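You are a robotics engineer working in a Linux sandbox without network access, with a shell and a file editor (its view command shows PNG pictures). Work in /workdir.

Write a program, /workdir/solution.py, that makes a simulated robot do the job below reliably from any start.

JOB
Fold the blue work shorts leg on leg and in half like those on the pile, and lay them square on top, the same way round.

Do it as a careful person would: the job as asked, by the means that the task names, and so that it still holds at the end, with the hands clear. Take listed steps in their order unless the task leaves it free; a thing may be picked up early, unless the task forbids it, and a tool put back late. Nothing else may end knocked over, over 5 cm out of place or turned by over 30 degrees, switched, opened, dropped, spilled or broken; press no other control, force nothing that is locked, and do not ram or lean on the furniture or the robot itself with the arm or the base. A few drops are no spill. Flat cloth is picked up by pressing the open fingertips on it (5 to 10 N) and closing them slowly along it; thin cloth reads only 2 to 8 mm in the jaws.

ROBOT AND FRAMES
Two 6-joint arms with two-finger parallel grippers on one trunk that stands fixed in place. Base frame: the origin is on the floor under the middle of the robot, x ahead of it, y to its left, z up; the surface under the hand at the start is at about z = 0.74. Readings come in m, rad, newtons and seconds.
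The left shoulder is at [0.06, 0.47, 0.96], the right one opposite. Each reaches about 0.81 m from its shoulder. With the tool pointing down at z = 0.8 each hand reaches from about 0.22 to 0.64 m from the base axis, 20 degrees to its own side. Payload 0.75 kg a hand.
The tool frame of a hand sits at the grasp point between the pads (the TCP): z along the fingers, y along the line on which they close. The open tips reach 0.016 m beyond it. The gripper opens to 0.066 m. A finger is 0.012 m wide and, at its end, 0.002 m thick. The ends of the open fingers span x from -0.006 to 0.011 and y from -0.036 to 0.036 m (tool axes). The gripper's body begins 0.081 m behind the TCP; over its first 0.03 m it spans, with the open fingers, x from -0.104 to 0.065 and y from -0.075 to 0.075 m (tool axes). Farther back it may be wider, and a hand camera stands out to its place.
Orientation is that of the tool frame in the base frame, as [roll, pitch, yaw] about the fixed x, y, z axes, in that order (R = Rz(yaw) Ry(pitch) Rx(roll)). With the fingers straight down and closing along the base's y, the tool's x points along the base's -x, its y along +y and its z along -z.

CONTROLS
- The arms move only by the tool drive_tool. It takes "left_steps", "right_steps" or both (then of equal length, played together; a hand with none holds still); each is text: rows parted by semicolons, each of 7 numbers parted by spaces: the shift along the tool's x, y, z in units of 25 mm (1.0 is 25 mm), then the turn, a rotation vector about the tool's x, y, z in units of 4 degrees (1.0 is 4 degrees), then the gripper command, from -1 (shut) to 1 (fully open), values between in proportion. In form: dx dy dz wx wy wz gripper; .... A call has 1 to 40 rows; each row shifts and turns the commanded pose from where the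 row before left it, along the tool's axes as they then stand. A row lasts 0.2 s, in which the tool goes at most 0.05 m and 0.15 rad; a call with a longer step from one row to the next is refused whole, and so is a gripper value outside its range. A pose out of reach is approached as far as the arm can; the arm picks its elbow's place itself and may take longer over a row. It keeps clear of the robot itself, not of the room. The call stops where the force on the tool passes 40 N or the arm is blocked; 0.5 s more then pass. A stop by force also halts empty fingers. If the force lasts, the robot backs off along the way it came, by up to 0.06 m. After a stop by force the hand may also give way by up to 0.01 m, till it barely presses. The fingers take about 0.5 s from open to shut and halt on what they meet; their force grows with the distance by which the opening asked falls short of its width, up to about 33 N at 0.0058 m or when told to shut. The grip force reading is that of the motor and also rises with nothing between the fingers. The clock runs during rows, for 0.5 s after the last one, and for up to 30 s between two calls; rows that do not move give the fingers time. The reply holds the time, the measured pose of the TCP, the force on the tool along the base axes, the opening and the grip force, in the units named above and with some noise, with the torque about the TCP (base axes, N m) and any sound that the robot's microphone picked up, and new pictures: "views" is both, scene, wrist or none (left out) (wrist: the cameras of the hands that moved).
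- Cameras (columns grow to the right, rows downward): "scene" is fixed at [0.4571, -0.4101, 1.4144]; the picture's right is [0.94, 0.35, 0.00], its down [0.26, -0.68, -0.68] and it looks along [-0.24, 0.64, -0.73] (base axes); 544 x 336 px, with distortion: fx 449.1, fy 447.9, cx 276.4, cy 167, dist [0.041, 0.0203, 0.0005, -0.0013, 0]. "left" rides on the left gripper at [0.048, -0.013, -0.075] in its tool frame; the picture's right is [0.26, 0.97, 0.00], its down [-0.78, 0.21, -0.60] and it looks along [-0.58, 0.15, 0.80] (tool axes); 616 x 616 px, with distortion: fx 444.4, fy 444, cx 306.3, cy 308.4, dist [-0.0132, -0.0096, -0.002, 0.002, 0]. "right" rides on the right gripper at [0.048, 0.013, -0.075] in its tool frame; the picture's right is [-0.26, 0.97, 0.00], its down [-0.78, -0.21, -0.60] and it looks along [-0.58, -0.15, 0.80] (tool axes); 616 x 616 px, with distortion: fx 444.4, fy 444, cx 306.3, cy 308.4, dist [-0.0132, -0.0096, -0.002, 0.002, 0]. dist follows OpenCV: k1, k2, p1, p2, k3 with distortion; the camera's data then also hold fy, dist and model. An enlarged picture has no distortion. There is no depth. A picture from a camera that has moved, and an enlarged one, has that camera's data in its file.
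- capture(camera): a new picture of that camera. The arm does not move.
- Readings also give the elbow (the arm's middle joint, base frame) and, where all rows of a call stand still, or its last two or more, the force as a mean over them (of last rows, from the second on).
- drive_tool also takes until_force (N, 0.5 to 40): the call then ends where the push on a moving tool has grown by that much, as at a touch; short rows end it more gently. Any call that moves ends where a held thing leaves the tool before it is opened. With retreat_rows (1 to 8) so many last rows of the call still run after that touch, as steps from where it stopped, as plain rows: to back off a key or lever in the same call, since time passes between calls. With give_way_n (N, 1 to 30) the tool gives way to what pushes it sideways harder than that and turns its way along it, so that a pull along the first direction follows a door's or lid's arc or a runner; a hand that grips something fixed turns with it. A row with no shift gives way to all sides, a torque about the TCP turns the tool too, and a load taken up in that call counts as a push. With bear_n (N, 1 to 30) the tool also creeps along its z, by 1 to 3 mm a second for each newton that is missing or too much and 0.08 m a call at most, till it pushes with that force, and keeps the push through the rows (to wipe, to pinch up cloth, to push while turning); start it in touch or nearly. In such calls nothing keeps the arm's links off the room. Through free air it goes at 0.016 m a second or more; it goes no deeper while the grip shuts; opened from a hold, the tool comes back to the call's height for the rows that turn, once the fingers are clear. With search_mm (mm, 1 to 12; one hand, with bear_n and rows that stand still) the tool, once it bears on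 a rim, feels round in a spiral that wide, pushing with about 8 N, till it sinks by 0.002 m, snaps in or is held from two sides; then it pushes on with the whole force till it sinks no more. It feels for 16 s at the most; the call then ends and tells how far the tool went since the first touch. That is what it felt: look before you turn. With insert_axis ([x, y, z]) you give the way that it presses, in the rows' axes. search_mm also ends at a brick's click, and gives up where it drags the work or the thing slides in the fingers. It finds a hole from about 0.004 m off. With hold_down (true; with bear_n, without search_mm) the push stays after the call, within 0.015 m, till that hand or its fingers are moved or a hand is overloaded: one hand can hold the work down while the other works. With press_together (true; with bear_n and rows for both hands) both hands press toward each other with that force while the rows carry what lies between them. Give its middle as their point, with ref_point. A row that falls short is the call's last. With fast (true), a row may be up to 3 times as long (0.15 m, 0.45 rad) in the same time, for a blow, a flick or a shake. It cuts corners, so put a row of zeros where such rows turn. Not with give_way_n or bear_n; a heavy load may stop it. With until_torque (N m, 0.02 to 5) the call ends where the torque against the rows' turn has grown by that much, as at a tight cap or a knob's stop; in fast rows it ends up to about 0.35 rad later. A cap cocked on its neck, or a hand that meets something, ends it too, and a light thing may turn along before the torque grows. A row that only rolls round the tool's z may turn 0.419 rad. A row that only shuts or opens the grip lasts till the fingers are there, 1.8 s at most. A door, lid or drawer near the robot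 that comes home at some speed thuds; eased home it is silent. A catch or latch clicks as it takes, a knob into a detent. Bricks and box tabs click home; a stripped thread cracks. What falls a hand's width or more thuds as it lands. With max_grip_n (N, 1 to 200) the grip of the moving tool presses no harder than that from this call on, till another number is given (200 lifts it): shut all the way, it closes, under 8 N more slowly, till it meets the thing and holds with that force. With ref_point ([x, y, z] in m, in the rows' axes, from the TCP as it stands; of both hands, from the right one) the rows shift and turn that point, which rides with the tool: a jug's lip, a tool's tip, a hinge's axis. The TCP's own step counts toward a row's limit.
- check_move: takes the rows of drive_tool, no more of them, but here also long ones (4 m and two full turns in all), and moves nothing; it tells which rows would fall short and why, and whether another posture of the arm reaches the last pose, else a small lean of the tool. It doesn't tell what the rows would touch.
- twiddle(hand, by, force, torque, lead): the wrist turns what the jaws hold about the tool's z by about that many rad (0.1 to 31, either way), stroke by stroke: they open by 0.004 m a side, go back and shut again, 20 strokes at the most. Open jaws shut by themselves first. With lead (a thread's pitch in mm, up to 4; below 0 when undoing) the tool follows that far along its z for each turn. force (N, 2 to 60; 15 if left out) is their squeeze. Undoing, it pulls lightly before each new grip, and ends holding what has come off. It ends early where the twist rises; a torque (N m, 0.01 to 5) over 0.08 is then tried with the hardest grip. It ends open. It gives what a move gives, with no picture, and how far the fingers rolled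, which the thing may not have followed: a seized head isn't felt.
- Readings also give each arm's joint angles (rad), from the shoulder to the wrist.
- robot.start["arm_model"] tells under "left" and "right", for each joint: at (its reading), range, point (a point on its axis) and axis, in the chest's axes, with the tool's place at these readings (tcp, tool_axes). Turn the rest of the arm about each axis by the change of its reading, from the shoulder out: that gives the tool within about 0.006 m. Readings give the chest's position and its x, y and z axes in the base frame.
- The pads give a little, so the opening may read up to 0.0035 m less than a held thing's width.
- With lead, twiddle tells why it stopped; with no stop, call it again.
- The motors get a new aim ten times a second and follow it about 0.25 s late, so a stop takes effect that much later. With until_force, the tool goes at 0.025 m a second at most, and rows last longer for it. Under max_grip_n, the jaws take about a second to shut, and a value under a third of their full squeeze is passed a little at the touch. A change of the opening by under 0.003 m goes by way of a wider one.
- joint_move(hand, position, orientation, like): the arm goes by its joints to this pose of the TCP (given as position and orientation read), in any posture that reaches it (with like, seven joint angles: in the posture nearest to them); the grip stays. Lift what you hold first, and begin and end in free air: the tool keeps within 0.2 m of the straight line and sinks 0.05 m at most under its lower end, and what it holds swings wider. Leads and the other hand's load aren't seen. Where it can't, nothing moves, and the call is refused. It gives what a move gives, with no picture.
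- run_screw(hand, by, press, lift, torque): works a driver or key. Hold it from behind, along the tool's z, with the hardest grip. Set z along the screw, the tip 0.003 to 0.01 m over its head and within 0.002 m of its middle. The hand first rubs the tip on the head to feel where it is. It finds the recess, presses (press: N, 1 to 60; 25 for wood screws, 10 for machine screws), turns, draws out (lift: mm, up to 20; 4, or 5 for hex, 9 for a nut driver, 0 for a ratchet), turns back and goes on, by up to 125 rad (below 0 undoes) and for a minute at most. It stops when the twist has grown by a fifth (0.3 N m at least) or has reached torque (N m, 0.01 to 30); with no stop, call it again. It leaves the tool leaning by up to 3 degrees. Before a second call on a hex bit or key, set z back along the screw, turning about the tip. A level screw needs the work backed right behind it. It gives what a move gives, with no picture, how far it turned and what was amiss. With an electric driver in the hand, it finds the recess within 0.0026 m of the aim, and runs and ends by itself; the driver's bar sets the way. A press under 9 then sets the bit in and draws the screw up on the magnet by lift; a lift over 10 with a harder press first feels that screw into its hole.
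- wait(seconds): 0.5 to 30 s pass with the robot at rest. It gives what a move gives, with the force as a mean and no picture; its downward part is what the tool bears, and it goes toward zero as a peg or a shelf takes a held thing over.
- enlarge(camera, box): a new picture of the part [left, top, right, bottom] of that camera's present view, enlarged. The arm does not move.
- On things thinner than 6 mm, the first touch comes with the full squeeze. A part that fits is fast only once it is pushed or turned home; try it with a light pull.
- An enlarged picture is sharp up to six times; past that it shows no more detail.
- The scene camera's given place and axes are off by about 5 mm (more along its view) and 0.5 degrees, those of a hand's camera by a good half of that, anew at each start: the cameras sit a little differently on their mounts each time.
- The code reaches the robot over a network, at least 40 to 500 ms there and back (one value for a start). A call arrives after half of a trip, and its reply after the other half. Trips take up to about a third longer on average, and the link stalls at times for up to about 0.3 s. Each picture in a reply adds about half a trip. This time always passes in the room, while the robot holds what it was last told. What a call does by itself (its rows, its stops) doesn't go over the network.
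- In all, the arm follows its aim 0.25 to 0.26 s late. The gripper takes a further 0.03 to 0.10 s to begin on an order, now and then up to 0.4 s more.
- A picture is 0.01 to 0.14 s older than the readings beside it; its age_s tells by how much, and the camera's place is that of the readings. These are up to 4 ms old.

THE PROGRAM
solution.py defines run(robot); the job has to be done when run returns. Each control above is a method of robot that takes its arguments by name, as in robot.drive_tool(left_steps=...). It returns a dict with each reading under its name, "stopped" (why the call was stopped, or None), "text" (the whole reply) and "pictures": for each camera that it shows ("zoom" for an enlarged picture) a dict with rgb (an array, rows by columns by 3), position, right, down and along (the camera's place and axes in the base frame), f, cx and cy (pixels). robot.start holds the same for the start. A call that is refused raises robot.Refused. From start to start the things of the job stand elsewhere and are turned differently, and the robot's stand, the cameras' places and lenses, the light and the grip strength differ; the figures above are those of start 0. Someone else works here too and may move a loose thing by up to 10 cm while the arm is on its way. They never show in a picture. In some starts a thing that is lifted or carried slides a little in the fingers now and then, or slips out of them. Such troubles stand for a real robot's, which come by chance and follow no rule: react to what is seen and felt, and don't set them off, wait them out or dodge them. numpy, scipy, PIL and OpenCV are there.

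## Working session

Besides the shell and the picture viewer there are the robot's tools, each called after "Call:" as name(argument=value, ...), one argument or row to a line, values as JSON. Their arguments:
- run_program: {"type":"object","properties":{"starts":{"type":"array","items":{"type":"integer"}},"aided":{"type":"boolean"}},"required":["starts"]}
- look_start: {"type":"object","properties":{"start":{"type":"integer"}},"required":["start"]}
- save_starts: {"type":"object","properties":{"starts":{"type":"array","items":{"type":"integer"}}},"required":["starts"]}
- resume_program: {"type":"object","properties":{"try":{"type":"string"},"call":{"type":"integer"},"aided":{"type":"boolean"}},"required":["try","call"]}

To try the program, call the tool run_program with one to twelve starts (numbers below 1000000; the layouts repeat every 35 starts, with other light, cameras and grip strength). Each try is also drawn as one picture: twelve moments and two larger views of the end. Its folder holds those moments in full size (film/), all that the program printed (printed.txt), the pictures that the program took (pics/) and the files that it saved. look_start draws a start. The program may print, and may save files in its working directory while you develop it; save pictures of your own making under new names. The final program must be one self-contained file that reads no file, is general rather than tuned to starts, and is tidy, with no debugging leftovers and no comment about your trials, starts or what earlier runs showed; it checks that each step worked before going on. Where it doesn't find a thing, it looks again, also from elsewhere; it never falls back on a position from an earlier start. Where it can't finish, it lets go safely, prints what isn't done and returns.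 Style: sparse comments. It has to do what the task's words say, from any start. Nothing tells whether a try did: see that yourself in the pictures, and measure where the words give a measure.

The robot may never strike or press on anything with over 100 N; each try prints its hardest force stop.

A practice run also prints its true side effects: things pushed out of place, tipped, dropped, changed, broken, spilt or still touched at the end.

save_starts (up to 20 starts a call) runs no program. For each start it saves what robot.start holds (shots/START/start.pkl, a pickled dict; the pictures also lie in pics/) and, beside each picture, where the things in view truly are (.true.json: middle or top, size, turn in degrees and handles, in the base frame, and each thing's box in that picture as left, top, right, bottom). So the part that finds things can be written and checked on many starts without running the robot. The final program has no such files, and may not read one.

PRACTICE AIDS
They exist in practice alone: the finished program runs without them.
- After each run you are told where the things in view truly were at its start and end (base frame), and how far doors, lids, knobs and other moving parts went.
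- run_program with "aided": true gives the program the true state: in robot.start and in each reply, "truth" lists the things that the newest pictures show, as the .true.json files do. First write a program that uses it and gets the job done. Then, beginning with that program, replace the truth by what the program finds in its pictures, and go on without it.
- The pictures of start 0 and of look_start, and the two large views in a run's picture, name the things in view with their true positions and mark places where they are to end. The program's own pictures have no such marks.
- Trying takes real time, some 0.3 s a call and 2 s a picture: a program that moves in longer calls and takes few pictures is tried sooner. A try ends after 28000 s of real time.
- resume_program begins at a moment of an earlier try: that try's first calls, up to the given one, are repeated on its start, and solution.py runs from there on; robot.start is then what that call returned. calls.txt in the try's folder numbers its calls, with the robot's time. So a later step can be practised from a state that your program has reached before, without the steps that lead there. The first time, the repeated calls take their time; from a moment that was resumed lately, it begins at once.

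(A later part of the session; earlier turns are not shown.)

```bash
cd /workdir; cat dev/p3_rig.py dev/p4_survey.py
```

```text
class Rig:
    """Moves the fingertips to true poses, allowing for the errors that the pictures revealed."""

    def __init__(self, robot):
        self.robot = robot
        self.last = dict(robot.start)
        self.errors = {'scene': np.zeros(6), 'left': np.zeros(12), 'right': np.zeros(12)}
        self.sent = {h: read_pose(self.last, h) for h in HANDS}
        self.opening = {h: 0.066 if self.width(h) > 0.05 else 0.0 for h in HANDS}
        self.pictured = robot.start

    def width(self, hand):
        return self.last[hand + '_width']

    def correct(self, hand, pose):
        axes, shifts = levers(hand, *pose)
        e = self.errors[hand][6:]
        return pose[0] + e @ shifts, turn(e @ axes) @ pose[1]

    def command(self, hand, pose):
        guess = pose
        for _ in range(2):
            p, R = self.correct(hand, guess)
            guess = guess[0] + pose[0] - p, turn(rotvec(pose[1] @ R.T @ guess[1]))
        return guess

    def at(self, hand):
        return self.correct(hand, read_pose(self.last, hand))

    def goal(self, hand):
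        return self.correct(hand, self.sent[hand])

    def room(self, hand, tip, R):
        return arm(hand, *self.command(hand, (np.asarray(tip, float), R)))[2]

    def lean(self, hand, tip, R, toward=None, most=1.45, need=0.07):
        """The pose tipped as little as brings it within reach."""
        tip = np.asarray(tip, float)
        toward = heading(hand, tip) if toward is None else toward
        best = (-np.inf, R)
        for tilt in sorted(np.arange(-0.72, most, 0.03), key=abs):
            Q = swing(tilt, toward) @ R
            best = max(best, (self.room(hand, tip, Q), Q), key=lambda b: b[0])
            if best[0] >= need:
                break
        if best[0] < 0.02: say('LOW ROOM', hand, tip, round(best[0], 3))  #DBG
        return tip, best[1]

    def views(self):
        return [View(name, self.pictured) for name in self.pictured['pictures']]

    def play(self, paths, openings=None, **options):
        """Sends commanded poses row by row; tells whether all of them ran."""
        rows = {h: [] for h in paths}
        for i in range(len(next(iter(paths.values())))):
            pairs = {h: (self.sent[h], path[i]) for h, path in paths.items()}
            count = max(strides(a, b, 0.049, 0.147) for a, b in pairs.values())
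            for h, (a, b) in pairs.items():
                if openings and h in openings:
                    self.opening[h] = openings[h][i]
                for k in range(count):
                    (p0, R0), (p, R) = between(a, b, k / count), between(a, b, (k + 1) / count)
                    shift = R0.T @ (p - p0 - TIP * (R[:, 2] - R0[:, 2])) / 0.025
                    grip = np.clip(self.opening[h] / 0.033 - 1, -1, 1)
                    rows[h].append(' '.join(f'{v:.4f}' for v in (*shift, *np.degrees(rotvec(R0.T @ R)) / 4, grip)))
                self.sent[h] = b
        count = len(next(iter(rows.values())))
        for first in range(0, count, 40):
            steps = {h + '_steps': '; '.join(rows[h][first:first + 40]) for h in paths}
            reply = self.robot.drive_tool(**steps, **{k: v for k, v in options.items() if k != 'views' or first + 40 >= count})
            self.last.update(reply)
            if reply.get('pictures'):
                self.pictured = reply
            note(self, reply, paths)  #DBG
            if reply['stopped'] or 'reach' in reply['text']:
                self.sent.update({h: read_pose(self.last, h) for h in paths})
                return False
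        return True

    def go(self, ways, step=0.045, openings=None, rest=0, **options):
        """Takes each hand through its list of poses, both in step."""
        ways = {h: list(way) for h, way in ways.items()}
        for _ in range(3):
            paths, leg = {h: [] for h in ways}, []
            now = {h: self.goal(h) for h in ways}
            for k in range(max(map(len, ways.values()))):
                to = {h: way[min(k, len(way) - 1)] for h, way in ways.items()}
                count = max(strides(now[h], to[h], step, 0.13) for h in ways)
                leg += [k] * count
                for h in ways:
                    poses = [self.lean(h, *between(now[h], to[h], (i + 1) / count), need=0.04) for i in range(count)]
                    paths[h] += [self.command(h, pose) for pose in poses]
                now = to
            if self.play({h: path + path[-1:] * rest for h, path in paths.items()},
                         {h: [w] * (len(leg) + rest) for h, w in (openings or {}).items()}, **options):
                return True
            if 'force' in str(self.last['stopped']):
                break
            reached = np.argmin(sum(np.linalg.norm([p - self.sent[h][0] for p, _ in paths[h]], axis=1) for h in ways))
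            ways = {h: way[min(leg[reached] + 1, len(way) - 1):] for h, way in ways.items()}
        return False

    def rebase(self, hand):
        """Takes up the level gap between where the hand was sent and where it came to rest."""
        p, R = self.sent[hand]
        self.sent[hand] = (np.r_[read_pose(self.last, hand)[0][:2], p[2]], R)

    def hover(self, grips, heights, **options):
        self.go({h: [g.pose(z) for z in heights] for h, g in grips.items()}, openings={h: g.opening for h, g in grips.items()}, **options)

    def pinch(self, grips, lift=0.035, **options):
        """From a hover: presses the fingertips on the cloth, closes them and lifts a little."""
        for h in grips:
            self.rebase(h)
        force = {h: g.force for h, g in grips.items()}

        def aim(h, share, load=1.0, lag=0.0):
            tip, R = pressed(h, *grips[h].pose(-0.002, share), load * force[h])
            return self.command(h, (tip - lag * grips[h].outward, R))

        self.play({h: [aim(h, 0, load) for load in (0, 0, 0.5, 1, 1)] for h in grips})
        say('   pressed', {h: (((self.at(h)[0] - g.pose(0)[0]) * 1000).round().tolist(), self.last[h + '_force'][2]) for h, g in grips.items()})  #DBG
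        for h, g in grips.items():
            force[h] += np.clip(0.7 * (g.force - self.last[h + '_force'][2]), -5, 6)
        count = int(np.ceil(max(g.opening + g.slide for g in grips.values()) / 0.008))
        shares = np.r_[0, np.arange(1, count + 1) / count, 1, 1]
        self.play({h: [aim(h, s, lag=0.005 * (s > 0)) for s in shares] for h in grips}, {h: [g.width(s) for s in shares] for h, g in grips.items()})
        say('   closed', {h: (((self.at(h)[0] - g.pose(0, 1)[0]) * 1000).round().tolist(), self.last[h + '_force'][2], self.width(h)) for h, g in grips.items()})  #DBG
        self.play({h: [aim(h, 1, 0.3)] + [self.command(h, g.pose(z, 1)) for z in np.arange(0.005, lift + 0.01, 0.015)] for h, g in grips.items()}, **options)
        say('   lifted', {h: self.width(h) for h in grips})  #DBG
        return all(0.0012 < self.width(h) < 0.03 for h in grips)

    def release(self, hands, opening=0.03, rise=0.07, back=(0, 0, 0), **options):
        self.play({h: [self.sent[h]] * 2 for h in hands}, {h: [opening] * 2 for h in hands})
        self.go({h: [(self.goal(h)[0] + back, self.goal(h)[1]), (self.goal(h)[0] + back + UP * rise, self.goal(h)[1])] for h in hands}, step=0.03, **options)


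class Grip:
    """A pinch across an edge: one finger stays on the cloth at a spot, the other closes in from outside."""

    def __init__(self, rig, hand, frame, edge, normal, opening, force, margin=0.014, roll=0.0, slide=0.0, sweep=1.0, grow=0.0, level=TABLE, skew=0.0):
        self.opening, self.force, self.roll, self.slide, self.sweep, self.grow = opening, force, roll, slide, sweep, grow
        self.uv = np.asarray(edge) + (margin - slide - sweep * opening * np.cos(roll)) * np.asarray(normal)
        self.spot = place(frame, self.uv)
        self.tip = np.r_[self.spot, level]
        outward = frame[2] + bearing(normal) + skew
        near = heading(hand, self.spot)
        yaw = near + wrap(2 * (outward + np.pi / 2 - near)) / 2
        self.outward = np.r_[unit(outward), 0.0]
        best = (-np.inf, None)
        for tilt in np.arange(0, 0.87, 0.03):
            self.upright = tool(yaw, tilt)
            ends = [pressed(hand, *self.pose(0), force + 5), self.pose(0.05, 1)]
            best = max(best, (min(0.07, *(rig.room(hand, *end) for end in ends)), self.upright), key=lambda b: b[0])
        self.room, self.upright = best
        self.R = self.pose(0, 1)[1]

    def width(self, share):
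        return min(self.opening, (1 - share) * (self.opening + self.slide))

    def pose(self, height, share=0.0):
        width = self.width(share)
        Q = swing(self.roll + self.grow * (1 - width / self.opening), bearing(-self.outward))
        R = Q @ self.upright
        left = (1 - share) * (self.opening + self.slide) - width + self.sweep * width * np.cos(self.roll)
        lowest = R[:, 0] * (0.0025 - 0.0085 * np.clip(4 * R[2, 0], -1, 1))
        return self.tip + self.outward * left - Q @ self.outward * width / 2 - lowest + UP * height, R

OUTLOOKS = [(0.36, 0.2, 1.08, -0.7, -0.25), (0.5, 0.15, 1.02, 0.0, -0.35), (0.33, 0.3, 1.05, -1.4, 0.0), (0.3, 0.16, 0.92, -0.5, 0.3)]


def outlook(rig, x, y, z, yaw, tilt, middle=0.0):
    """Both hands look at the table from mirrored poses."""
    ways = {h: [rig.lean(h, (x, middle + s * y, z), tool(s * yaw, tilt))] for h, s in zip(HANDS, (1, -1))}
    rig.go(ways, openings=dict.fromkeys(HANDS, 0.066), rest=1, views='wrist')
    return rig.views()


def survey(rig):
    """Finds the flat shorts, and from them the errors of the arms and cameras."""
    views = rig.views()
    for attempt in range(3):
        for x, y, z, yaw, tilt in OUTLOOKS:
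            views += outlook(rig, x, y, z + 0.03 * attempt, yaw, tilt)
        pose, errors = calibrate(views, search(plan_view(views, rig.errors), FLAT, np.arange(-0.6, 0.61, 0.1)))
        covered, bare, _ = agreement(plan_view(views, errors), FLAT, pose)
        worst = max(agreement(plan_view([v], errors), FLAT, pose, 0.01)[1] for v in views if v.name in HANDS)
        say('SURVEY', pose, covered, bare, worst, np.degrees(errors['left'][6:]).round(1), np.degrees(errors['right'][6:]).round(1))  #DBG
        if covered > 0.18 and worst < 0.0015:
            rig.errors = errors
            return pose
        views = []
    raise GiveUp('the flat shorts were not found')
```

```bash
cd /workdir; cat dev/e11.py
```

```text
A = ((0.44, 0.17, 0.2), 0.11, 0.06); Bv = ((0.44, 0.175, 0.12), 0.09, 0.11); Cv = ((0.445, 0.175, 0.28), 0.15, 0.0)
D = np.radians
SCOOPS = [dict(roll=D(8), force=10, opening=0.06), dict(roll=D(15), force=10, opening=0.06), dict(roll=D(25), force=10, opening=0.06), dict(roll=D(15), force=17, opening=0.06),
          dict(roll=D(25), force=10, opening=0.045, slide=0.02), dict(roll=D(35), force=8, opening=0.04, slide=0.03, sweep=0.7), dict(roll=D(45), force=7, opening=0.04, slide=0.05, sweep=0.0),
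          dict(roll=0, force=25, opening=0.06), dict(roll=D(32), force=10, opening=0.066), dict(roll=D(8), grow=D(25), force=10, opening=0.06),
          dict(roll=D(42), force=7, opening=0.066, slide=0.02), dict(roll=0, force=25, opening=0.066, margin=-0.008)]
STARTS = [31, 20, 11, 26, 24, 12, 21, 17, 7, 19, 10, 3]
SEAM = -0.015
FOLDED = np.array([(0.24, SEAM), (-0.05, SEAM), (-0.075, -0.017), (-0.24, -0.032), *STRIP[3:12]])
def bundle_outline(u0):
    near = u0 + 0.02
    return np.array([(near, SEAM), (near, -0.286), (2 * u0 + 0.07, -0.301), (2 * u0 + 0.24, -0.317), (2 * u0 + 0.24, -0.2), (0.24, -0.198), (0.24, SEAM)])
def half_width(u): return np.interp(u, HALF[9:0:-1, 0], HALF[9:0:-1, 1])
def side_point(u, sign):
    slope = (half_width(u + 0.02) - half_width(u - 0.02)) / 0.04
    n = np.array([-slope, sign]); return np.array([u, sign * half_width(u)]), n / np.linalg.norm(n)
def look_pile(rig, poses=((0.36, -0.5, 1.12, 0, -0.35), (0.45, -0.4, 1.1, -0.9, -0.3), (0.45, -0.6, 1.1, 0.9, -0.3))):
    for x, y, z, yaw, tilt in poses:
        rig.go({'right': [rig.lean('right', (x, y, z), tool(yaw, tilt))]}, openings={'right': 0.066}, rest=1, views='wrist')
        T = [t for t in rig.last.get('truth') or [] if 'folded' in t['name']]
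        if T and max(t['centre'][2] for t in T) > 0.76:
            t = max(T, key=lambda t: t['centre'][2]); KEEP['pile'] = np.array([*t['centre'][:2], np.radians(t['yaw'] + 90)])
    return KEEP.get('pile', np.array([0.41, -0.5, 0.0]))
def shift(rig, pose, goal, bias):
    d = goal - pose[:2]; way = within([0, 0, pose[2]], d)
    u = np.clip(bias + 0.1 * way[0] / max(-way[1], 0.01), -0.15, 0.13)
    g = {'right': Grip(rig, 'right', pose, *side_point(u, -1), 0.054, 10), 'left': Grip(rig, 'left', pose, *side_point(0.13, 1), 0.039, 10)}
    say('SHIFT', d, u)
    rig.hover(g, (0.12, 0.025))
    for attempt in range(2):
        if rig.pinch(g, 0.02): break
        rig.hover(g, (0.025,))
    else: raise GiveUp('no grip')
    end = np.r_[goal, 0.0]
    at = lambda t, z: {h: rig.lean(h, np.r_[place(pose + (end - pose) * t, g[h].uv), z if h == 'right' else 0.76], g[h].R) for h in HANDS}
    rig.go(W(at(0.1, 0.82), at(1.0, 0.82), at(1.0, 0.79)), step=0.025)
    rig.release(['right'])
    rig.go({'right': [rig.lean('right', (0.33, -0.06, 1.0), tool(1.3, -0.1))]}, openings={'right': 0.066}, rest=1, views='wrist')
    pose, n = refine(rig.views(), rig.errors, FLAT, end, keep=lambda uv: (uv[:, 1] > 0) & (uv[:, 0] < 0)); say('AFTER SHIFT', pose, n, place(pose, (-0.24, 0.317)))
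    return pose, g['left']
W = lambda *pts: {h: [p[h] for p in pts] for h in HANDS}
def fold(rig, pose, back, held):
    end, a, extra = np.array(back[0]), *back[1:]
    g = {'right': Grip(rig, 'right', pose, (-0.24, 0.303), (-1.0, 0), 0.044, 9, skew=0.12)}
    for attempt in range(2):
        rig.hover(g, (0.1, 0.025)[attempt:], views='wrist')
        if rig.pinch(g, 0.02): break
        rig.hover(g, (0.025,))
    else: raise GiveUp('no grip')
    g['left'] = held
    def at(frame, shape, tilt=None):
        o = {}
        for h in HANDS:
            v, z = shape(g[h].uv[1]); p = np.r_[place(frame, [g[h].uv[0], v]), TABLE + 0.012 + z]
            if h == 'right':
                p[0] = max(p[0], 0.205); r = p - SHOULDER[h]; p[1] = min(p[1], -0.47 + np.sqrt(0.76 ** 2 - r[0] ** 2 - r[2] ** 2))
            while h == 'left' and np.linalg.norm((p - SHOULDER[h])[:2]) > 0.73: p[:2] += 0.002 * unit(frame[2] + np.pi / 2)
            R = turn(UP * (frame[2] - pose[2])) @ g[h].R
            if h == 'right': R = g[h].R if tilt is None else tool(np.pi / 2 + frame[2], tilt)
            o[h] = rig.lean(h, p, R)
        return o
    hang = lambda a, e=0.0: lambda s: (a * np.arcsinh((s + e) / a) - e, np.hypot(a, s + e) - a)
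    arc = lambda q, b=0.3, up=0.0: lambda s: (q * s, up + 0.95 * s * (b * np.sqrt(1 - min(1, q * q)) + (1 - b) * (1 - abs(q))))
    rig.go(W(at(pose, hang(0.6)), at(pose, hang(0.15)), at(0.6 * pose + 0.4 * end, hang(a, extra)), at(end, hang(a, extra))), step=0.025, views='both')
    frame = end + [-0.01, -0.015, 0.15]
    rig.go(W(at(frame, hang(0.05, extra / 3)), at(frame, arc(0)), at(frame, arc(-0.2))), step=0.03, views='both')
    views = [v for v in rig.views() if v.name == 'left']; lying = lambda uv: uv[:, 1] < -0.06
    frame, n = refine(views, rig.errors, STRIP, frame, keep=lying, gates=(0.05, 0.03, 0.015, 0.008)); say('TOP', frame, n)
    rig.go(W(at(frame, arc(-0.45), 0.1), at(frame, arc(-0.72), -0.35)), step=0.03, views='both')
    views += [v for v in rig.views() if v.name in HANDS]
    frame, n = refine(views, rig.errors, STRIP, frame, keep=lying, gates=(0.05, 0.03, 0.015, 0.008)); say('LATE', frame, n)
    rig.go(W(at(frame, arc(-0.88), 0.1), at(frame, arc(-1.0, up=0.008), 0.4)), step=0.025, views='both')
    say('PLACED', {h: (within(frame, rig.at(h)[0][:2]), g[h].uv) for h in HANDS})
    rig.release(HANDS)
    views = outlook(rig, 0.36, 0.2, 1.08, -0.7, -0.25, 0.0) + outlook(rig, 0.5, 0.15, 1.02, 0.0, -0.35, 0.03)
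    strip, n = refine(views, rig.errors, FOLDED, frame); fit = agreement(plan_view(views, rig.errors), FOLDED, strip); say('STRIP', strip, n, fit * 1e4)
    KEEP['strip'] = strip
    if fit[2] > 0.004: raise GiveUp('bad strip')
    return strip
def trials(rig, strip, ks):
    best = (0, ks[0])
    rig.go({'left': [rig.lean('left', (0.35, 0.3, 1.05), tool(-1.0, 0.0))]})
    for k, u in zip(ks, (-0.17, 0.09, -0.06)):
        g = Grip(rig, 'right', strip, *side_point(u, -1), **{'margin': 0.018, **SCOOPS[k]}); G = {'right': g}
        rig.hover(G, (0.07, 0.03)); rig.pinch(G, 0.065, views='wrist'); w = rig.width('right'); say('TRIAL', k, u, w)
        best = max(best, (w, k))
        rig.go({'right': [(g.pose(0.015, 1)[0] + 0.015 * g.outward, g.R)]}, step=0.025)
        rig.release(['right'], rise=0.05, back=0.035 * g.outward * (g.roll > 0.2))
    views = outlook(rig, 0.36, 0.2, 1.08, -0.7, -0.25)
    return refine(views, rig.errors, FOLDED, strip)[0], {'margin': 0.018, **SCOOPS[best[1]]}
def halve(rig, strip, target, u0, scoop, dv0):
    g = {'left': Grip(rig, 'left', strip, (u0, SEAM), (0, 1.0), 0.05, 10, 0.018, roll=D(15)), 'right': Grip(rig, 'right', strip, *side_point(u0, -1), **scoop)}
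    best = (np.inf, None)
    for du in np.arange(-0.2, 0.15, 0.01):
        for dv in np.arange(dv0, 0.45, 0.01):
            f = np.r_[place(target, (du, dv)), target[2]]; ends = [place(f, g[h].uv) for h in HANDS]
            r0 = np.linalg.norm(place(f, g['left'].uv + [0.3, 0]) - SHOULDER['left'][:2]); r1 = np.linalg.norm(ends[0] - SHOULDER['left'][:2])
            cost = abs(du) + 0.6 * dv + 20 * (max(0, r0 - 0.75) + max(0, r1 - 0.7) + max(0, 0.265 - min(p[0] for p in ends)))
            if cost < best[0]: best = (cost, f)
    goal = best[1]; say('LAY AT', goal, within(target, goal[:2]), 'target', target)
    rig.hover(g, (0.12, 0.035), views='both'); ok = rig.pinch(g, views='both')
    def at(frame, u, z): return {h: rig.lean(h, np.r_[place(frame, g[h].uv + [u, 0]), TABLE + z], turn(UP * (frame[2] - strip[2])) @ g[h].R) for h in HANDS}
    rig.go(W(at(strip, 0, 0.12)), step=0.025, views='both')
    rig.go(W(at(strip, 0, 0.30)), step=0.025, views='both')
    rig.go(W(at(goal, 0.30, 0.30), at(goal, 0.30, 0.27)), step=0.025, rest=2, views='both')
    rig.go(W(at(goal, 0.22, 0.215), at(goal, 0.13, 0.14)), step=0.02, views='both')
    rig.go(W(at(goal, 0.03, 0.05), at(goal, 0.0, 0.025)), step=0.02, views='both')
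    rig.play({h: [rig.sent[h]] * 2 for h in HANDS}, {h: [0.035] * 2 for h in HANDS}); rig.go({h: [(rig.goal(h)[0] - z * 0.05 * rig.goal(h)[1][:, 2] + UP * up, rig.goal(h)[1]) for z, up in ((1, -0.02), (1, 0.05))] for h in HANDS}, step=0.03)
    mid = place(goal, (0.11, -0.16))
    views = outlook(rig, mid[0] - 0.08, 0.19, 1.06, -0.9, -0.2, mid[1] + 0.03) + outlook(rig, mid[0], 0.14, 1.04, 0.0, -0.35, mid[1] + 0.05)
    shape = bundle_outline(u0); pose, n = refine(views, rig.errors, shape, goal, z=TABLE + 0.008); say('BUNDLE', pose, n, within(goal, pose[:2]), agreement(plan_view(views, rig.errors), shape, pose) * 1e4)
    KEEP['bundle'] = pose
    return pose
def stack(rig, pose, target, u0, scoop):
    mass = np.array([0.10 + u0 + 0.02, -0.15]); way = within([0, 0, pose[2]], place(target, mass) - place(pose, mass))
    u = np.clip(mass[0] + 0.12 * way[0] / -way[1], 0.04, 0.17)
    edge = np.array([u, -half_width(2 * u0 - u)]); on = within(target, place(pose, edge))[1] < 0.0
    g = Grip(rig, 'right', pose, edge, (0, -1.0), **{**scoop, 'roll': min(scoop['roll'], D(32))}); say('STACK', way, u, on)
    mid = place(target, (0.11, 0.1))
    rig.go({'left': [rig.lean('left', (mid[0] - 0.08, 0.0, 1.06), tool(-1.3, 0.0))], 'right': [g.pose(0.13)]}, openings={'right': g.opening})
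    rig.hover({'right': g}, (0.035,), views='both'); rig.pinch({'right': g}, views='both')
    at = lambda t, z: rig.lean('right', np.r_[place(pose + (target - pose) * t, g.uv), z], turn(UP * t * (target[2] - pose[2])) @ g.R)
    hold = rig.goal('left')
    rig.go({'right': [at(0.03, 0.82), at(0.45, 0.82)], 'left': [hold]}, step=0.02, views='both')
    rig.go({'right': [at(0.8, 0.815)], 'left': [hold]}, step=0.02, views='both')
    rig.go({'right': [at(1.0, 0.81), at(1.01, 0.79)], 'left': [hold]}, step=0.02, views='both')
    rig.release(['right'], back=0.035 * g.outward)
    look_pile(rig)
def run(robot):
    rig = Rig(robot); t0 = time.time(); i = STARTS.index(which(robot)); u0 = -0.015
    try:
        pose = survey(rig)
        pile = look_pile(rig, ((0.36, -0.5, 1.12, 0, -0.35),)); say('PILE', pile)
        pose, held = shift(rig, pose, np.array([0.512, min(-0.115, pose[1] - 0.01)]), (-0.1, -0.04, 0.02)[i // 4])
        strip = fold(rig, pose, (A, Bv, Cv)[i % 3], held)
        strip, scoop = trials(rig, strip, [i, (i + 4) % 12, (i + 7) % 12]); say('SCOOP', scoop)
        target = np.r_[place(pile, (-(u0 + 0.26) / 2, 0.163)), pile[2]]; KEEP['target'] = target
        bundle = halve(rig, strip, target, u0, scoop, 0.39)
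        stack(rig, bundle, target, u0, scoop)
    except GiveUp as e: print('QUIT', e)
    finally: print('real', round(time.time() - t0), 'sim', rig.last['time_s']); dump()
```

```bash
cd /workdir; cat dev/p2_see.py dev/dbg.py dev/mk.sh
```

```text
class View:
    """A picture, split into cloth and table, with the rays to the cloth's edge."""

    def __init__(self, name, reply):
        pic = reply['pictures'][name]
        self.name = name
        self.origin = np.array(pic['position'], float)
        self.axes = np.array([pic['right'], pic['down'], pic['along']], float).T
        self.K = np.array([[pic['f'], 0, pic['cx']], [0, pic.get('fy', pic['f']), pic['cy']], [0, 0, 1]])
        self.dist = np.array(pic.get('dist', np.zeros(5)), float)
        if name in HANDS:
            self.tip, self.R = read_pose(reply, name)
            self.levers = levers(name, self.tip, self.R)
        self.rgb = cv2.GaussianBlur(pic['rgb'].astype('f4'), (0, 0), 1.0) + 4
        red, blue = self.rgb[..., 0], self.rgb[..., 2]
        hue = np.log(blue / red)
        box = np.ones((3, 3), 'u1')
        cloth, table = [cv2.morphologyEx(m.astype('u1'), cv2.MORPH_OPEN, box, iterations=2) for m in
                        ((hue > 0.25) & (blue > 50), ((hue < -0.06) & (red > 100)) | ((hue < 0.08) & (red > 200)))]
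        self.label = cloth.astype('f4') - table
        to_cloth, to_table = [cv2.distanceTransform(1 - m, cv2.DIST_L2, 3) for m in (cloth, table)]
        own = (to_cloth <= to_table).astype('u1')
        rows, cols = np.nonzero((own > cv2.erode(own, box)) & (to_cloth + to_table < 7))
        soft = cv2.GaussianBlur(own.astype('f4'), (0, 0), 2.0)
        out = -np.stack([cv2.Sobel(soft, -1, 1, 0)[rows, cols], cv2.Sobel(soft, -1, 0, 1)[rows, cols]], 1)
        out /= np.linalg.norm(out, axis=1, keepdims=True) + 1e-9
        pixels = np.stack([cols, rows], 1) + 0.5 * out
        self.rays, self.next = self.cast(pixels), self.cast(pixels + out[:, ::-1] * [1, -1])

    def cast(self, pixels):
        if not len(pixels):
            return np.zeros((0, 3))
        flat = cv2.undistortPoints(np.asarray(pixels, float).reshape(-1, 1, 2), self.K, self.dist).reshape(-1, 2)
        return np.c_[flat, np.ones(len(flat))]

    def camera(self, errors):
        """errors[name]: the mount's turn and shift, then the joints' offsets."""
        e = errors[self.name]
        if self.name not in HANDS:
            return self.origin + self.axes @ e[3:6], turn(e[:3]) @ self.axes
        Q = turn(e[6:] @ self.levers[0])
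        origin = self.tip + e[6:] @ self.levers[1] + Q @ (self.origin - self.tip + self.R @ e[3:6])
        return origin, Q @ turn(self.R @ e[:3]) @ self.axes

    def land(self, errors, rays, z):
        origin, axes = self.camera(errors)
        d = rays @ axes.T
        return origin[:2] + d[:, :2] * ((z - origin[2]) / np.minimum(d[:, 2], -1e-3))[:, None]

    def edge(self, errors, z):
        """Edge points on the level z, their outward normals, and their rays."""
        points = self.land(errors, self.rays, z)
        along = self.land(errors, self.next, z) - points
        normals = along[:, ::-1] * [1, -1] / (np.linalg.norm(along, axis=1, keepdims=True) + 1e-12)
        origin, _ = self.camera(errors)
        ok = np.linalg.norm(points - origin[:2], axis=1) < 2.2 * (origin[2] - z)
        _, first = np.unique(np.round(points[ok] / 0.006), axis=0, return_index=True)
        keep = np.flatnonzero(ok)[first]
        return points[keep], normals[keep], self.rays[keep]

    def sample(self, errors, image, xy, z):
        """The image's values at a grid of places; zero where it doesn't show them."""
        origin, axes = self.camera(errors)
        d = (np.concatenate([xy, np.full(xy.shape[:-1] + (1,), z)], -1) - origin) @ axes
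        x, y = d[..., 0] / np.maximum(d[..., 2], 1e-3), d[..., 1] / np.maximum(d[..., 2], 1e-3)
        r2 = np.minimum(x * x + y * y, 1.3)
        k1, k2, p1, p2 = self.dist[:4]
        s = 1 + k1 * r2 + k2 * r2 * r2
        u = self.K[0, 2] + self.K[0, 0] * (x * s + 2 * p1 * x * y + p2 * (r2 + 2 * x * x))
        v = self.K[1, 2] + self.K[1, 1] * (y * s + p1 * (r2 + 2 * y * y) + 2 * p2 * x * y)
        return cv2.remap(image, np.where(r2 < 1.3, u, -9).astype('f4'), v.astype('f4'), cv2.INTER_NEAREST)


CELL = 0.005
GRID = np.stack(np.meshgrid(np.arange(0.0, 1.0, CELL), np.arange(-1.0, 0.8, CELL), indexing='ij'), -1)


def offset(points, outline):
    """Distance of each point outside the outline, and the outward normal there."""
    step = np.roll(outline, -1, 0) - outline
    rel = points[:, None] - outline
    rel = rel - np.clip((rel * step).sum(2) / (step * step).sum(1), 0, 1)[..., None] * step
    normals = step[:, ::-1] * [1, -1] / np.linalg.norm(step, axis=1, keepdims=True)
    across = (rel * normals).sum(2)
    far = np.hypot(rel[..., 0], rel[..., 1])
    near, each = (far - 1e-4 * np.abs(across)).argmin(1), np.arange(len(points))
    return far[each, near] * np.sign(across[each, near]), normals[near]


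def plan_view(views, errors, z=TABLE):
    """The table from above: 1 cloth, -1 bare, 0 unseen."""
    seen = np.array([v.sample(errors, v.label, GRID, z) for v in views])
    return seen.sum(0) / np.maximum(np.abs(seen).sum(0), 1)


def search(plan, outline, angles, allowed=None):
    """The pose at which the outline best covers cloth and is ringed by bare table."""
    best = (-np.inf, None)
    n = int(np.linalg.norm(outline, axis=1).max() / CELL) + 8
    for angle in angles:
        inside = np.zeros((2 * n + 1, 2 * n + 1), 'u1')
        cv2.fillPoly(inside, [np.round(8 * (place([0, 0, angle], outline)[:, ::-1] / CELL + n)).astype('i4')], 1, shift=3)
        ring = cv2.dilate(inside, cv2.getStructuringElement(cv2.MORPH_ELLIPSE, (13, 13))) - inside
        score = cv2.filter2D(plan.astype('f4'), -1, inside.astype('f4') - ring, borderType=cv2.BORDER_CONSTANT)
        if allowed is not None:
            score[~allowed] = -np.inf
        i = np.unravel_index(score.argmax(), score.shape)
        if score[i] > best[0]:
            best = (score[i], np.array([*GRID[i], angle]))
    return best[1]


def matched(points, normals, outline, pose, gate):
    gap, out = offset(points, place(pose, outline))
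    return (np.abs(gap) < gate) & ((normals * out).sum(1) > 0.6), gap, out


def calibrate(views, pose):
    """Fits the flat shorts' pose together with the errors of the cameras and the joints."""
    spread = {'scene': np.array([0.009] * 3 + [0.005, 0.005, 0.008])}
    spread.update({h: np.array([0.005] * 3 + [0.003] * 3 + [0.01, 0.01, 0.01, 0.035, 0.035, 0.05]) for h in HANDS})
    scale = np.concatenate([[0.1] * 3, *spread.values()])
    start = np.concatenate([pose, np.zeros(len(scale) - 3)])

    def unpack(x):
        x = start + x * scale
        return x[:3], dict(zip(spread, np.split(x[3:], [6, 18])))

    x, z = np.zeros(len(scale)), TABLE + 0.003
    for gate in (0.06, 0.045, 0.03, 0.02, 0.012, 0.008, 0.006):
        pose, errors = unpack(x)
        pairs = []
        for view in views:
            points, normals, rays = view.edge(errors, z)
            ok, gap, out = matched(points, normals, FLAT, pose, gate)
            pairs.append((view, rays[ok], within(pose, points[ok] - gap[ok, None] * out[ok]), within([0, 0, pose[2]], out[ok])))

        def gaps(x):
            pose, errors = unpack(x)
            return np.concatenate([((within(pose, v.land(errors, rays, z)) - foot) * out).sum(1) for v, rays, foot, out in pairs])

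        for _ in range(2):
            r = gaps(x)
            J = np.array([gaps(x + 1e-3 * e) - r for e in np.eye(len(x))]).T / 1e-3
            weight = 1 / (1 + (3 * r / gate) ** 2) / 0.006 ** 2
            x = x - np.linalg.solve(J.T @ (J * weight[:, None]) + np.eye(len(x)), J.T @ (weight * r) + x)
    return unpack(x)


def refine(views, errors, outline, pose, z=TABLE + 0.003, keep=None, gates=(0.04, 0.025, 0.015, 0.008)):
    """Moves the outline onto the edges seen; also gives the length of edge that fits."""
    points, normals = [np.vstack(part) for part in zip(*[v.edge(errors, z)[:2] for v in views])]
    start = pose = np.array(pose, float)
    for gate in np.repeat(gates, 3):
        ok, gap, out = matched(points, normals, outline, pose, gate)
        if keep is not None:
            ok &= keep(within(pose, points))
        arms = points[ok] - pose[:2]
        J = np.c_[out[ok], arms[:, 0] * out[ok, 1] - arms[:, 1] * out[ok, 0]]
        weight = 1 / (1 + (3 * gap[ok] / gate) ** 2)
        prior = np.diag([0.02, 0.02, 0.001])
        pose = pose + np.linalg.solve(J.T @ (J * weight[:, None]) + prior, J.T @ (weight * gap[ok]) + prior @ (start - pose))
    return pose, 0.02 * len(np.unique(np.round(points[ok] / 0.02), axis=0))


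def agreement(plan, outline, pose, slack=0.015):
    """Areas: cloth seen inside the outline, table seen inside it, cloth seen just outside it."""
    inside = np.zeros(plan.shape, 'u1')
    cv2.fillPoly(inside, [np.round(8 * (place(pose, outline) - GRID[0, 0])[:, ::-1] / CELL).astype('i4')], 1, shift=3)
    depth = CELL * (cv2.distanceTransform(inside, cv2.DIST_L2, 3) - cv2.distanceTransform(1 - inside, cv2.DIST_L2, 3))
    rim = (depth < -slack) & (depth > -slack - 0.02)
    return np.array([((plan > 0.5) & (depth > 0)).sum(), ((plan < -0.5) & (depth > slack)).sum(), ((plan > 0.5) & rim).sum()]) * CELL ** 2


import pickle, time
np.set_printoptions(precision=3, suppress=True, linewidth=170)
LOG = open('log.txt', 'w'); CALLS = []; KEEP = {}
def say(*a): print(*a, file=LOG, flush=True)
def note(rig, reply, paths):
    import inspect
    tag = next(f.function for f in inspect.stack(0)[2:] if f.function not in ('go', 'hover', 'play', '<dictcomp>'))
    CALLS.append((tag, {k: v for k, v in reply.items() if k != 'pictures'}))
    for l in reply['text'].split('\n'):
        if any(w in l for w in ('reach', 'stop', 'sound', 'left the')): say('   !!', l[:150])
    for h in paths:
        p, R = rig.at(h)
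        say(f"#{len(CALLS)} [{reply['time_s']:.1f}] {tag} {h[0]} p={p} e={((p - rig.goal(h)[0]) * 1000).round()} tilt={np.degrees(np.arccos(-R[2, 2])):.0f} F={reply[h + '_force']} w={reply[h + '_width']}")
    if reply.get('pictures'):
        KEEP.setdefault('pics', []).append((len(CALLS), tag, {**{k: v for k, v in reply.items() if k != 'pictures'}, 'pictures': {n: {**p, 'rgb': cv2.imencode('.jpg', p['rgb'], [1, 96])[1]} for n, p in reply['pictures'].items()}}))
    KEEP['errors'] = rig.errors
def dump():
    pickle.dump((CALLS, KEEP), open('log.pkl', 'wb'))
cd /workdir; cat dev/p1_geo.py dev/dbg.py dev/ids.py dev/p2_see.py dev/p3_rig.py dev/p4_survey.py "$@" > solution.py
```

View /workdir/start0/pics/000_scene.png

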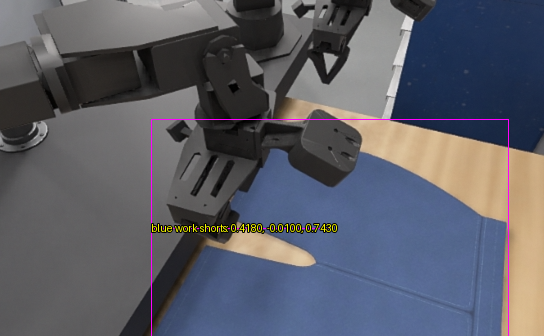

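```bash
cd /workdir; ls runs | tr '\n' ' '; echo; ls runs/013_start21 runs/013_start21/film; cat dev/mos.py dev/st.py dev/raw.py dev/fake2.py dev/fakehooks.py dev/ids.py | cut -c1-220; cat shots/0/pics/000_scene.true.json | head -c 2500
```

```text
002_start1 004_start11 005_start11 006_start10 006_start20 006_start6 006_start9 007_start10 007_start20 007_start3 007_start6 007_start9 008_start0 008_start10 008_start13 008_start16 008_start17 008_start2 008_start21 008_start22 008_start3 008_start4 009_start1 009_start11 009_start17 009_start20 009_start24 009_start31 009_start32 009_start34 009_start5 009_start7 010_start1 010_start11 010_start15 010_start20 010_start24 010_start26 010_start31 010_start32 010_start34 010_start5 011_start1 011_start11 011_start16 011_start17 011_start20 011_start24 011_start31 011_start32 011_start34 011_start5 012_start10 012_start11 012_start12 012_start17 012_start20 012_start21 012_start24 012_start26 012_start28 012_start3 012_start31 012_start7 013_start10 013_start11 013_start12 013_start17 013_start19 013_start20 013_start21 013_start24 013_start26 013_start3 013_start31 013_start7 
runs/013_start21:
calls.txt
film
film.png
log.pkl
log.txt
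pics
printed.txt
solution.py

runs/013_start21/film:
00_0s.png
01_22s.png
02_42s.png
03_55s.png
04_66s.png
05_80s.png
06_93s.png
07_102s.png
08_116s.png
09_131s.png
10_140s.png
11_159s.png
"""python3 dev/mos.py RUN [last N picture calls] [starts...]: calibrated top-down mosaics -> pics/m.png"""
import sys, glob, pickle, importlib.util, numpy as np, cv2, os
sys.path.insert(0, '/workdir/dev')
from mont import mont
def module(d):
    cwd = os.getcwd(); os.makedirs('/tmp/fk', exist_ok=True); os.chdir('/tmp/fk')
    spec = importlib.util.spec_from_file_location('s', d); S = importlib.util.module_from_spec(spec); spec.loader.exec_module(S); os.chdir(cwd); return S
def pics(d):
    CALLS, KEEP = pickle.load(open(d + '/log.pkl', 'rb'))
    for n, tag, r in KEEP['pics']:
        for p in r['pictures'].values(): p['rgb'] = cv2.imdecode(p['rgb'], 1)
    return CALLS, KEEP
def mosaic(S, replies, errors, box=(0.12, 0.8, -0.3, 0.4), res=0.0015, z=0.746, names=('left', 'right'), grid=True):
    xs = np.arange(box[1], box[0], -res); ys = np.arange(box[3], box[2], -res); G = np.stack(np.meshgrid(xs, ys, indexing='ij'), -1)
    best = np.full(G.shape[:2], -9.0); out = np.zeros(G.shape[:2] + (3,), 'u1')
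    for r in replies:
        for n in r['pictures']:
            if n not in names: continue
            v = S.View(n, r); rgb = r['pictures'][n]['rgb']; im = v.sample(errors, rgb, G, z); o, _ = v.camera(errors)
            score = -np.linalg.norm(G - o[:2], axis=-1) / (o[2] - z) - 5 * (cv2.dilate((im.max(-1) < 60).astype('u1'), np.ones((9, 9), 'u1')))
            score[im.max(-1) == 0] = -9
            m = score > best; out[m] = im[m][:, ::-1]; best[m] = score[m]
    if grid:
        for x in np.arange(np.ceil(box[0] * 10) / 10, box[1], 0.1):
            r = int(round((box[1] - x) / res)); out[r:r + 1, ::6] = (0, 255, 0); cv2.putText(out, f'{x:.1f}', (0, r), 0, 0.4, (0, 255, 0))
        for y in np.arange(np.ceil(box[2] * 10) / 10, box[3], 0.1):
            r = int(round((box[3] - y) / res)); out[::6, r:r + 1] = (0, 255, 0); cv2.putText(out, f'{y:.1f}', (r, out.shape[0] - 3), 0, 0.4, (0, 255, 0))
    return out
if __name__ == '__main__':
    run, sel = sys.argv[1], sys.argv[2]; ims = []
    ds = [f'/workdir/runs/{run}_start{s}' for s in sys.argv[3:]] or sorted(glob.glob(f'/workdir/runs/{run}_start*'))
    S = module('/workdir/solution.py')
    box = eval(os.environ.get('BOX', '(0.12, 0.8, -0.3, 0.4)'))
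    for d in ds:
        if not os.path.exists(d + '/log.pkl'): continue
        C, K = pics(d); rs = [r for _, _, r in eval("K['pics']" + sel)]
        im = mosaic(S, rs, K['errors'], box, z=float(os.environ.get('Z', 0.746)), res=float(os.environ.get('RES', 0.0015))); cv2.putText(im, d.split('start')[-1], (30, 20), 0, 0.7, (0, 255, 255), 2); ims.append(im)
    mont(ims, '/workdir/pics/m.png', int(os.environ.get('COLS', 4)), ims[0].shape[1])
import sys; sys.path.insert(0,'/workdir/dev')
from mos import *
S=module('/workdir/solution.py'); run=sys.argv[1]; cols=[]
for s in sys.argv[2:]:
    C,K=pics(f'/workdir/runs/{run}_start{s}'); P=K['pics']; E=K['errors']; tags=[t for _,t,_ in P]
    groups=[]
    for i,t in enumerate(tags):
        if t in('outlook','look_pile'):
            if groups and groups[-1][-1]==i-1 and tags[i-1]==t: groups[-1].append(i)
            else: groups.append([i])
    ims=[]
    for g,box,z in zip(groups[2:],[(0.15,0.8,-0.5,0.25),(0.15,0.8,-0.4,0.35),(0.15,0.8,-0.45,0.3),(0.1,0.75,-0.8,-0.05)],[0.743,0.746,0.752,0.78]):
        im=mosaic(S,[P[i][2] for i in g],E,box,res=0.0016,z=z); cv2.putText(im,s,(30,20),0,0.7,(0,255,255),2); ims.append(im)
    cols+=ims+[np.zeros_like(ims[0])]*(4-len(ims))
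mont(cols,'/workdir/pics/m.png',4,470)
"""python3 dev/raw.py RUN START SEL names cols width"""
import sys; sys.path.insert(0, '/workdir/dev')
from mos import *
run, starts, sel, names = sys.argv[1:5]; ims = []
for s in starts.split(','):
    C, K = pics(f'/workdir/runs/{run}_start{s}'); print(s, [(i, n, t) for i, (n, t, _) in enumerate(K['pics'])])
    for n, tag, r in eval("K['pics']" + sel):
        for nm in names.split(','):
            if nm in r['pictures']:
                im = r['pictures'][nm]['rgb'][:, :, ::-1].copy(); cv2.putText(im, f'{s} #{n} {tag} {nm}', (5, 20), 0, 0.7, (0, 255, 255), 2); ims.append(im)
mont(ims, '/workdir/pics/m.png', int(sys.argv[5]), int(sys.argv[6]))
"""kinematic dry run with rendered flat scene: python3 dev/fake2.py START"""
import sys, pickle, os, json, numpy as np, importlib.util, cv2, time
from scipy.spatial.transform import Rotation as Rot
os.makedirs('/tmp/fk', exist_ok=True); os.chdir('/tmp/fk')
spec = importlib.util.spec_from_file_location('s', '/workdir/solution.py'); S = importlib.util.module_from_spec(spec); spec.loader.exec_module(S)
class Rb:
    class Refused(Exception): pass
    def __init__(s, n):
        s.start = pickle.load(open(f'/workdir/shots/{n}/start.pkl', 'rb')); s.st = dict(s.start); s.st.pop('pictures')
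        C = np.array([t for t in json.load(open(f'/workdir/shots/{n}/pics/000_right.true.json'))['things'] if 'corners' in t][0]['corners'])[:, :2]
        s.polys = [(S.place([*(C.max(0) + C.min(0)) / 2, 0], S.FLAT), 0.743)]; s.mount = {}; s.cam = s.start['pictures']
        for h in S.HANDS:
            p, R = S.read_pose(s.start, h); c = s.cam[h]; s.mount[h] = (R.T @ (c['position'] - p), R.T @ np.array([c['right'], c['down'], c['along']]).T)
        s.start['pictures'] = {n: s.pic(n) for n in s.cam}
    def pic(s, n):
        c = dict(s.cam[n]); c['dist'] = np.zeros(5)
        if n in S.HANDS:
            p, R = S.read_pose(s.st, n); c['position'] = p + R @ s.mount[n][0]; c['right'], c['down'], c['along'] = (R @ s.mount[n][1]).T
        H, W = c['rgb'].shape[:2]; im = np.zeros((H, W, 3), 'u1'); im[:] = (220, 180, 130)
        for P, z in s.polys:
            P = np.vstack([a + (b - a) * np.linspace(0, 1, 20)[:, None] for a, b in zip(P, np.roll(P, -1, 0))])
            d = np.c_[P, np.full(len(P), z)] - c['position']; zz = np.maximum(d @ c['along'], 0.01)
            cv2.fillPoly(im, [np.round(8 * np.c_[c['cx'] + c['f'] * (d @ c['right']) / zz, c['cy'] + c['fy'] * (d @ c['down']) / zz]).astype('i4')], (70, 90, 140), shift=3)
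        c['rgb'] = im; return c
    def drive_tool(s, **k):
        n = 0
        for h in S.HANDS:
            if h + '_steps' not in k: continue
            p = np.array(s.st[h + '_position']); R = Rot.from_euler('xyz', s.st[h + '_orientation']).as_matrix()
            rows = np.array([[float(v) for v in r.split()] for r in k[h + '_steps'].split(';')]); n = len(rows); low = 9
            assert n <= 40
            for r in rows:
                assert np.linalg.norm(r[:3]) * 0.025 <= 0.0501 and np.radians(4 * np.linalg.norm(r[3:6])) <= 0.1501 and abs(r[6]) <= 1, r
                p = p + R @ r[:3] * 0.025; R = R @ Rot.from_rotvec(np.radians(4 * r[3:6])).as_matrix(); low = min(low, S.arm(h, p + 0.016 * R[:, 2], R)[2])
            if low < 0.0: S.say('ROW OUT', h, low)
            s.st[h + '_position'] = list(p); s.st[h + '_orientation'] = list(Rot.from_matrix(R).as_euler('xyz')); s.st[h + '_width'] = max(0.007, (r[6] + 1) * 0.033)
        s.st['time_s'] += 0.2 * n + 0.8; s.st['text'] = ''; r = dict(s.st)
        if k.get('views'): r['pictures'] = {n: s.pic(n) for n in s.cam if (n + '_steps' in k) or (n == 'scene' and k['views'] != 'wrist')}
        return r
if __name__ == '__main__':
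    r = Rb(int(sys.argv[1])); S.FAKE = r
    PILES = {31: (0.493, -0.474, -5), 20: (0.353, -0.455, -2), 11: (0.35, -0.556, 3), 24: (0.441, -0.443, -17), 17: (0.427, -0.542, -7), 7: (0.431, -0.457, 2), 26: (0.49, -0.58, -20), 12: (0.33, -0.45, 18), 21: (0.33, -0
    p = PILES.get(int(sys.argv[1]), (0.41, -0.5, 0)); S.KEEP['pile'] = np.array([p[0], p[1], np.radians(p[2])])
    exec(open('/workdir/dev/fakehooks.py').read())
    t = time.time(); S.run(r); os.system("grep -E 'OUT|LOW' log.txt | head -6")

_shift, _fold, _say = S.shift, S.fold, S.say
def shift(rig, pose, goal, *a):
    r.polys = [(S.place([*goal, 0], S.FLAT), 0.743)]; return _shift(rig, pose, goal, *a)
def fold(rig, pose, back, grip):
    r.polys = [(S.place(np.array(back[0]) + [-0.01, -0.015, 0.15], S.FOLDED), 0.743)]; return _fold(rig, pose, back, grip)
def say(*a):
    if a[0] == 'LAY AT': r.polys = [(S.place(a[1], S.bundle_outline(-0.015)), 0.748)]
    _say(*a)
S.shift, S.fold, S.say = shift, fold, say
IDS = {0: (0.3251, 0.1411, 1.0334), 1: (0.3175, 0.1571, 1.0595), 2: (0.3259, 0.1397, 1.0613), 3: (0.3263, 0.1392, 1.0354), 4: (0.338, 0.1064, 1.0139), 5: (0.3582, 0.2161, 1.0422), 6: (0.3529, 0.2252, 1.047), 7: (0.3926, 
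def which(robot):
    p = np.array(robot.start['left_position'])
    return min(IDS, key=lambda i: np.linalg.norm(p - IDS[i]))
{"time_s": 0.0, "things": [{"name": "blue work shorts", "centre": [0.418, -0.01, 0.743], "corners": [[0.18, -0.327, 0.746], [0.659, -0.205, 0.75], [0.66, 0.189, 0.746], [0.18, 0.307, 0.746]], "top_z": 0.757, "box": [151, 119, 508, 340]}]}
```

View /workdir/runs/013_start21/film.png

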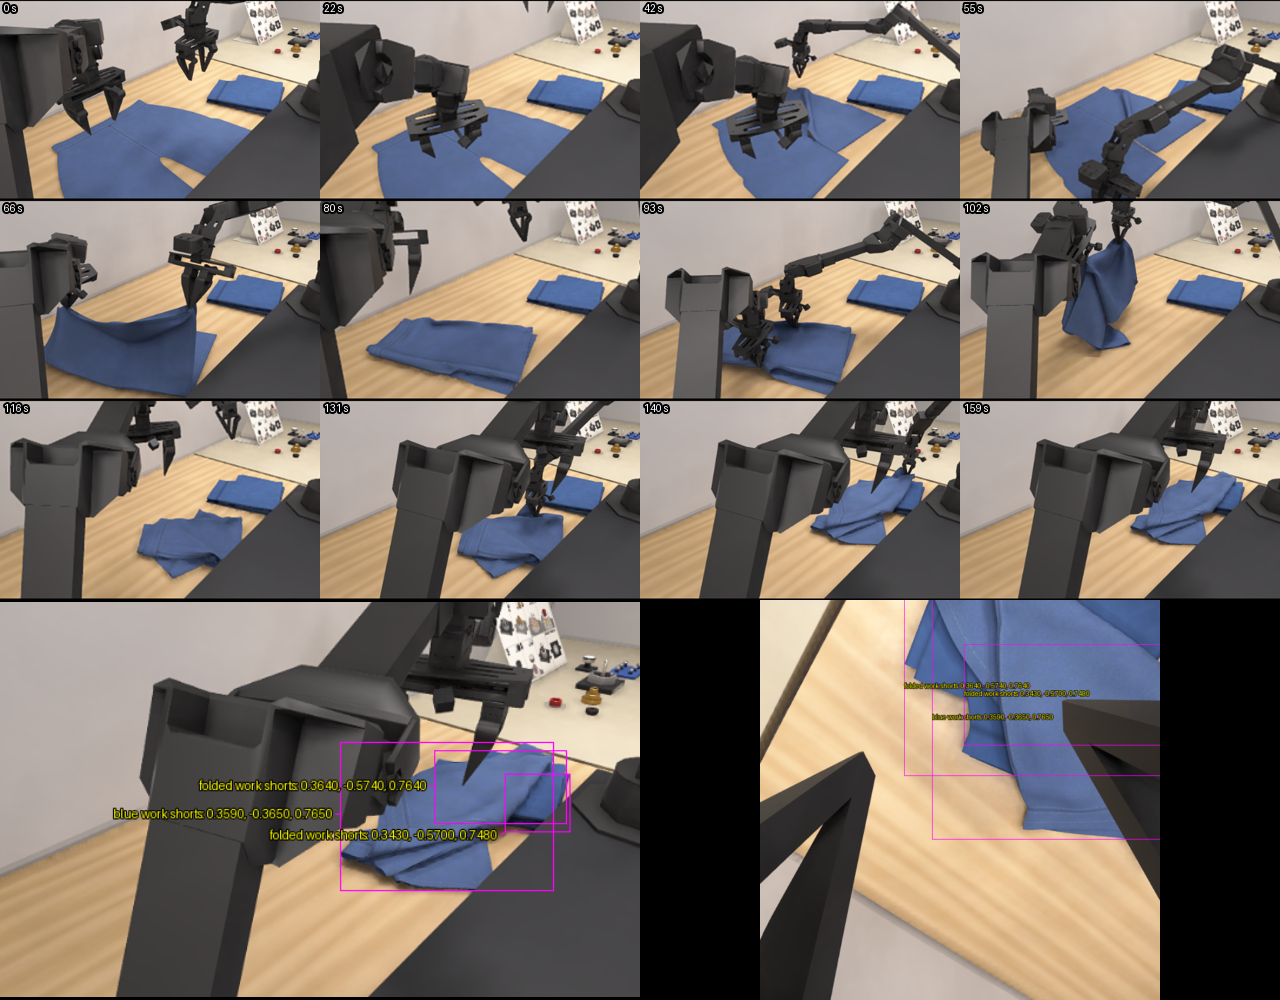

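```bash
cd /workdir; grep -vE '^#|so far' runs/013_start21/log.txt | cut -c1-200; cat runs/013_start21/printed.txt
```

```text
SURVEY [ 0.422 -0.016 -0.003] 0.24877500000000002 0.0 0.0 [ 0.6  0.3 -0.4 -2.7 -0.1  0.2] [ 0.4  0.4 -0.  -2.9 -0.4 -1.1]
PILE [ 0.364 -0.574  0.297]
SHIFT [ 0.088 -0.109] 0.1599999999999999
   pressed {'right': ([0.0, 1.0, -1.0], 25.4)}
   closed {'right': ([3.0, -6.0, -1.0], 11.5, 0.0029)}
AFTER SHIFT [ 0.49  -0.134  0.014] 1.34
ROOM [0.07, 0.07]
   pressed {'right': ([1.0, 2.0, -2.0], 17.0), 'left': ([1.0, -2.0, -1.0], 17.4)}
   closed {'right': ([-5.0, -0.0, -1.0], 6.2, 0.0023), 'left': ([3.0, 7.0, -1.0], 6.5, 0.0019)}
TOP [0.43  0.152 0.279] 0.28
LATE [0.425 0.144 0.33 ] 0.68
PLACED {'left': (array([ 0.122, -0.207]), array([0.119, 0.215])), 'right': (array([-0.208, -0.302]), array([-0.21 ,  0.305]))}
STRIP [0.423 0.141 0.348] 1.78 [1099.5    0.     0. ]
LAY AT [ 0.225 -0.059  0.297] [0.14 0.37] target [ 0.199 -0.454  0.297]
   pressed {'left': ([2.0, 1.0, 0.0], 17.8), 'right': ([0.0, 0.0, 0.0], 18.2)}
   closed {'left': ([-0.0, 6.0, 1.0], 9.5, 0.0056), 'right': ([3.0, -7.0, 1.0], 8.7, 0.0028)}
BUNDLE [ 0.22  -0.048  0.289] 0.36 [-0.001  0.012] [577.5  45.5  72. ]
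STACK [-0.135 -0.383] 0.06274318595348852 False
   pressed {'right': ([1.0, 0.0, 0.0], 26.9)}
   closed {'right': ([-2.0, -4.0, 1.0], 16.1, 0.0032)}
real 1539 sim 158.2
```

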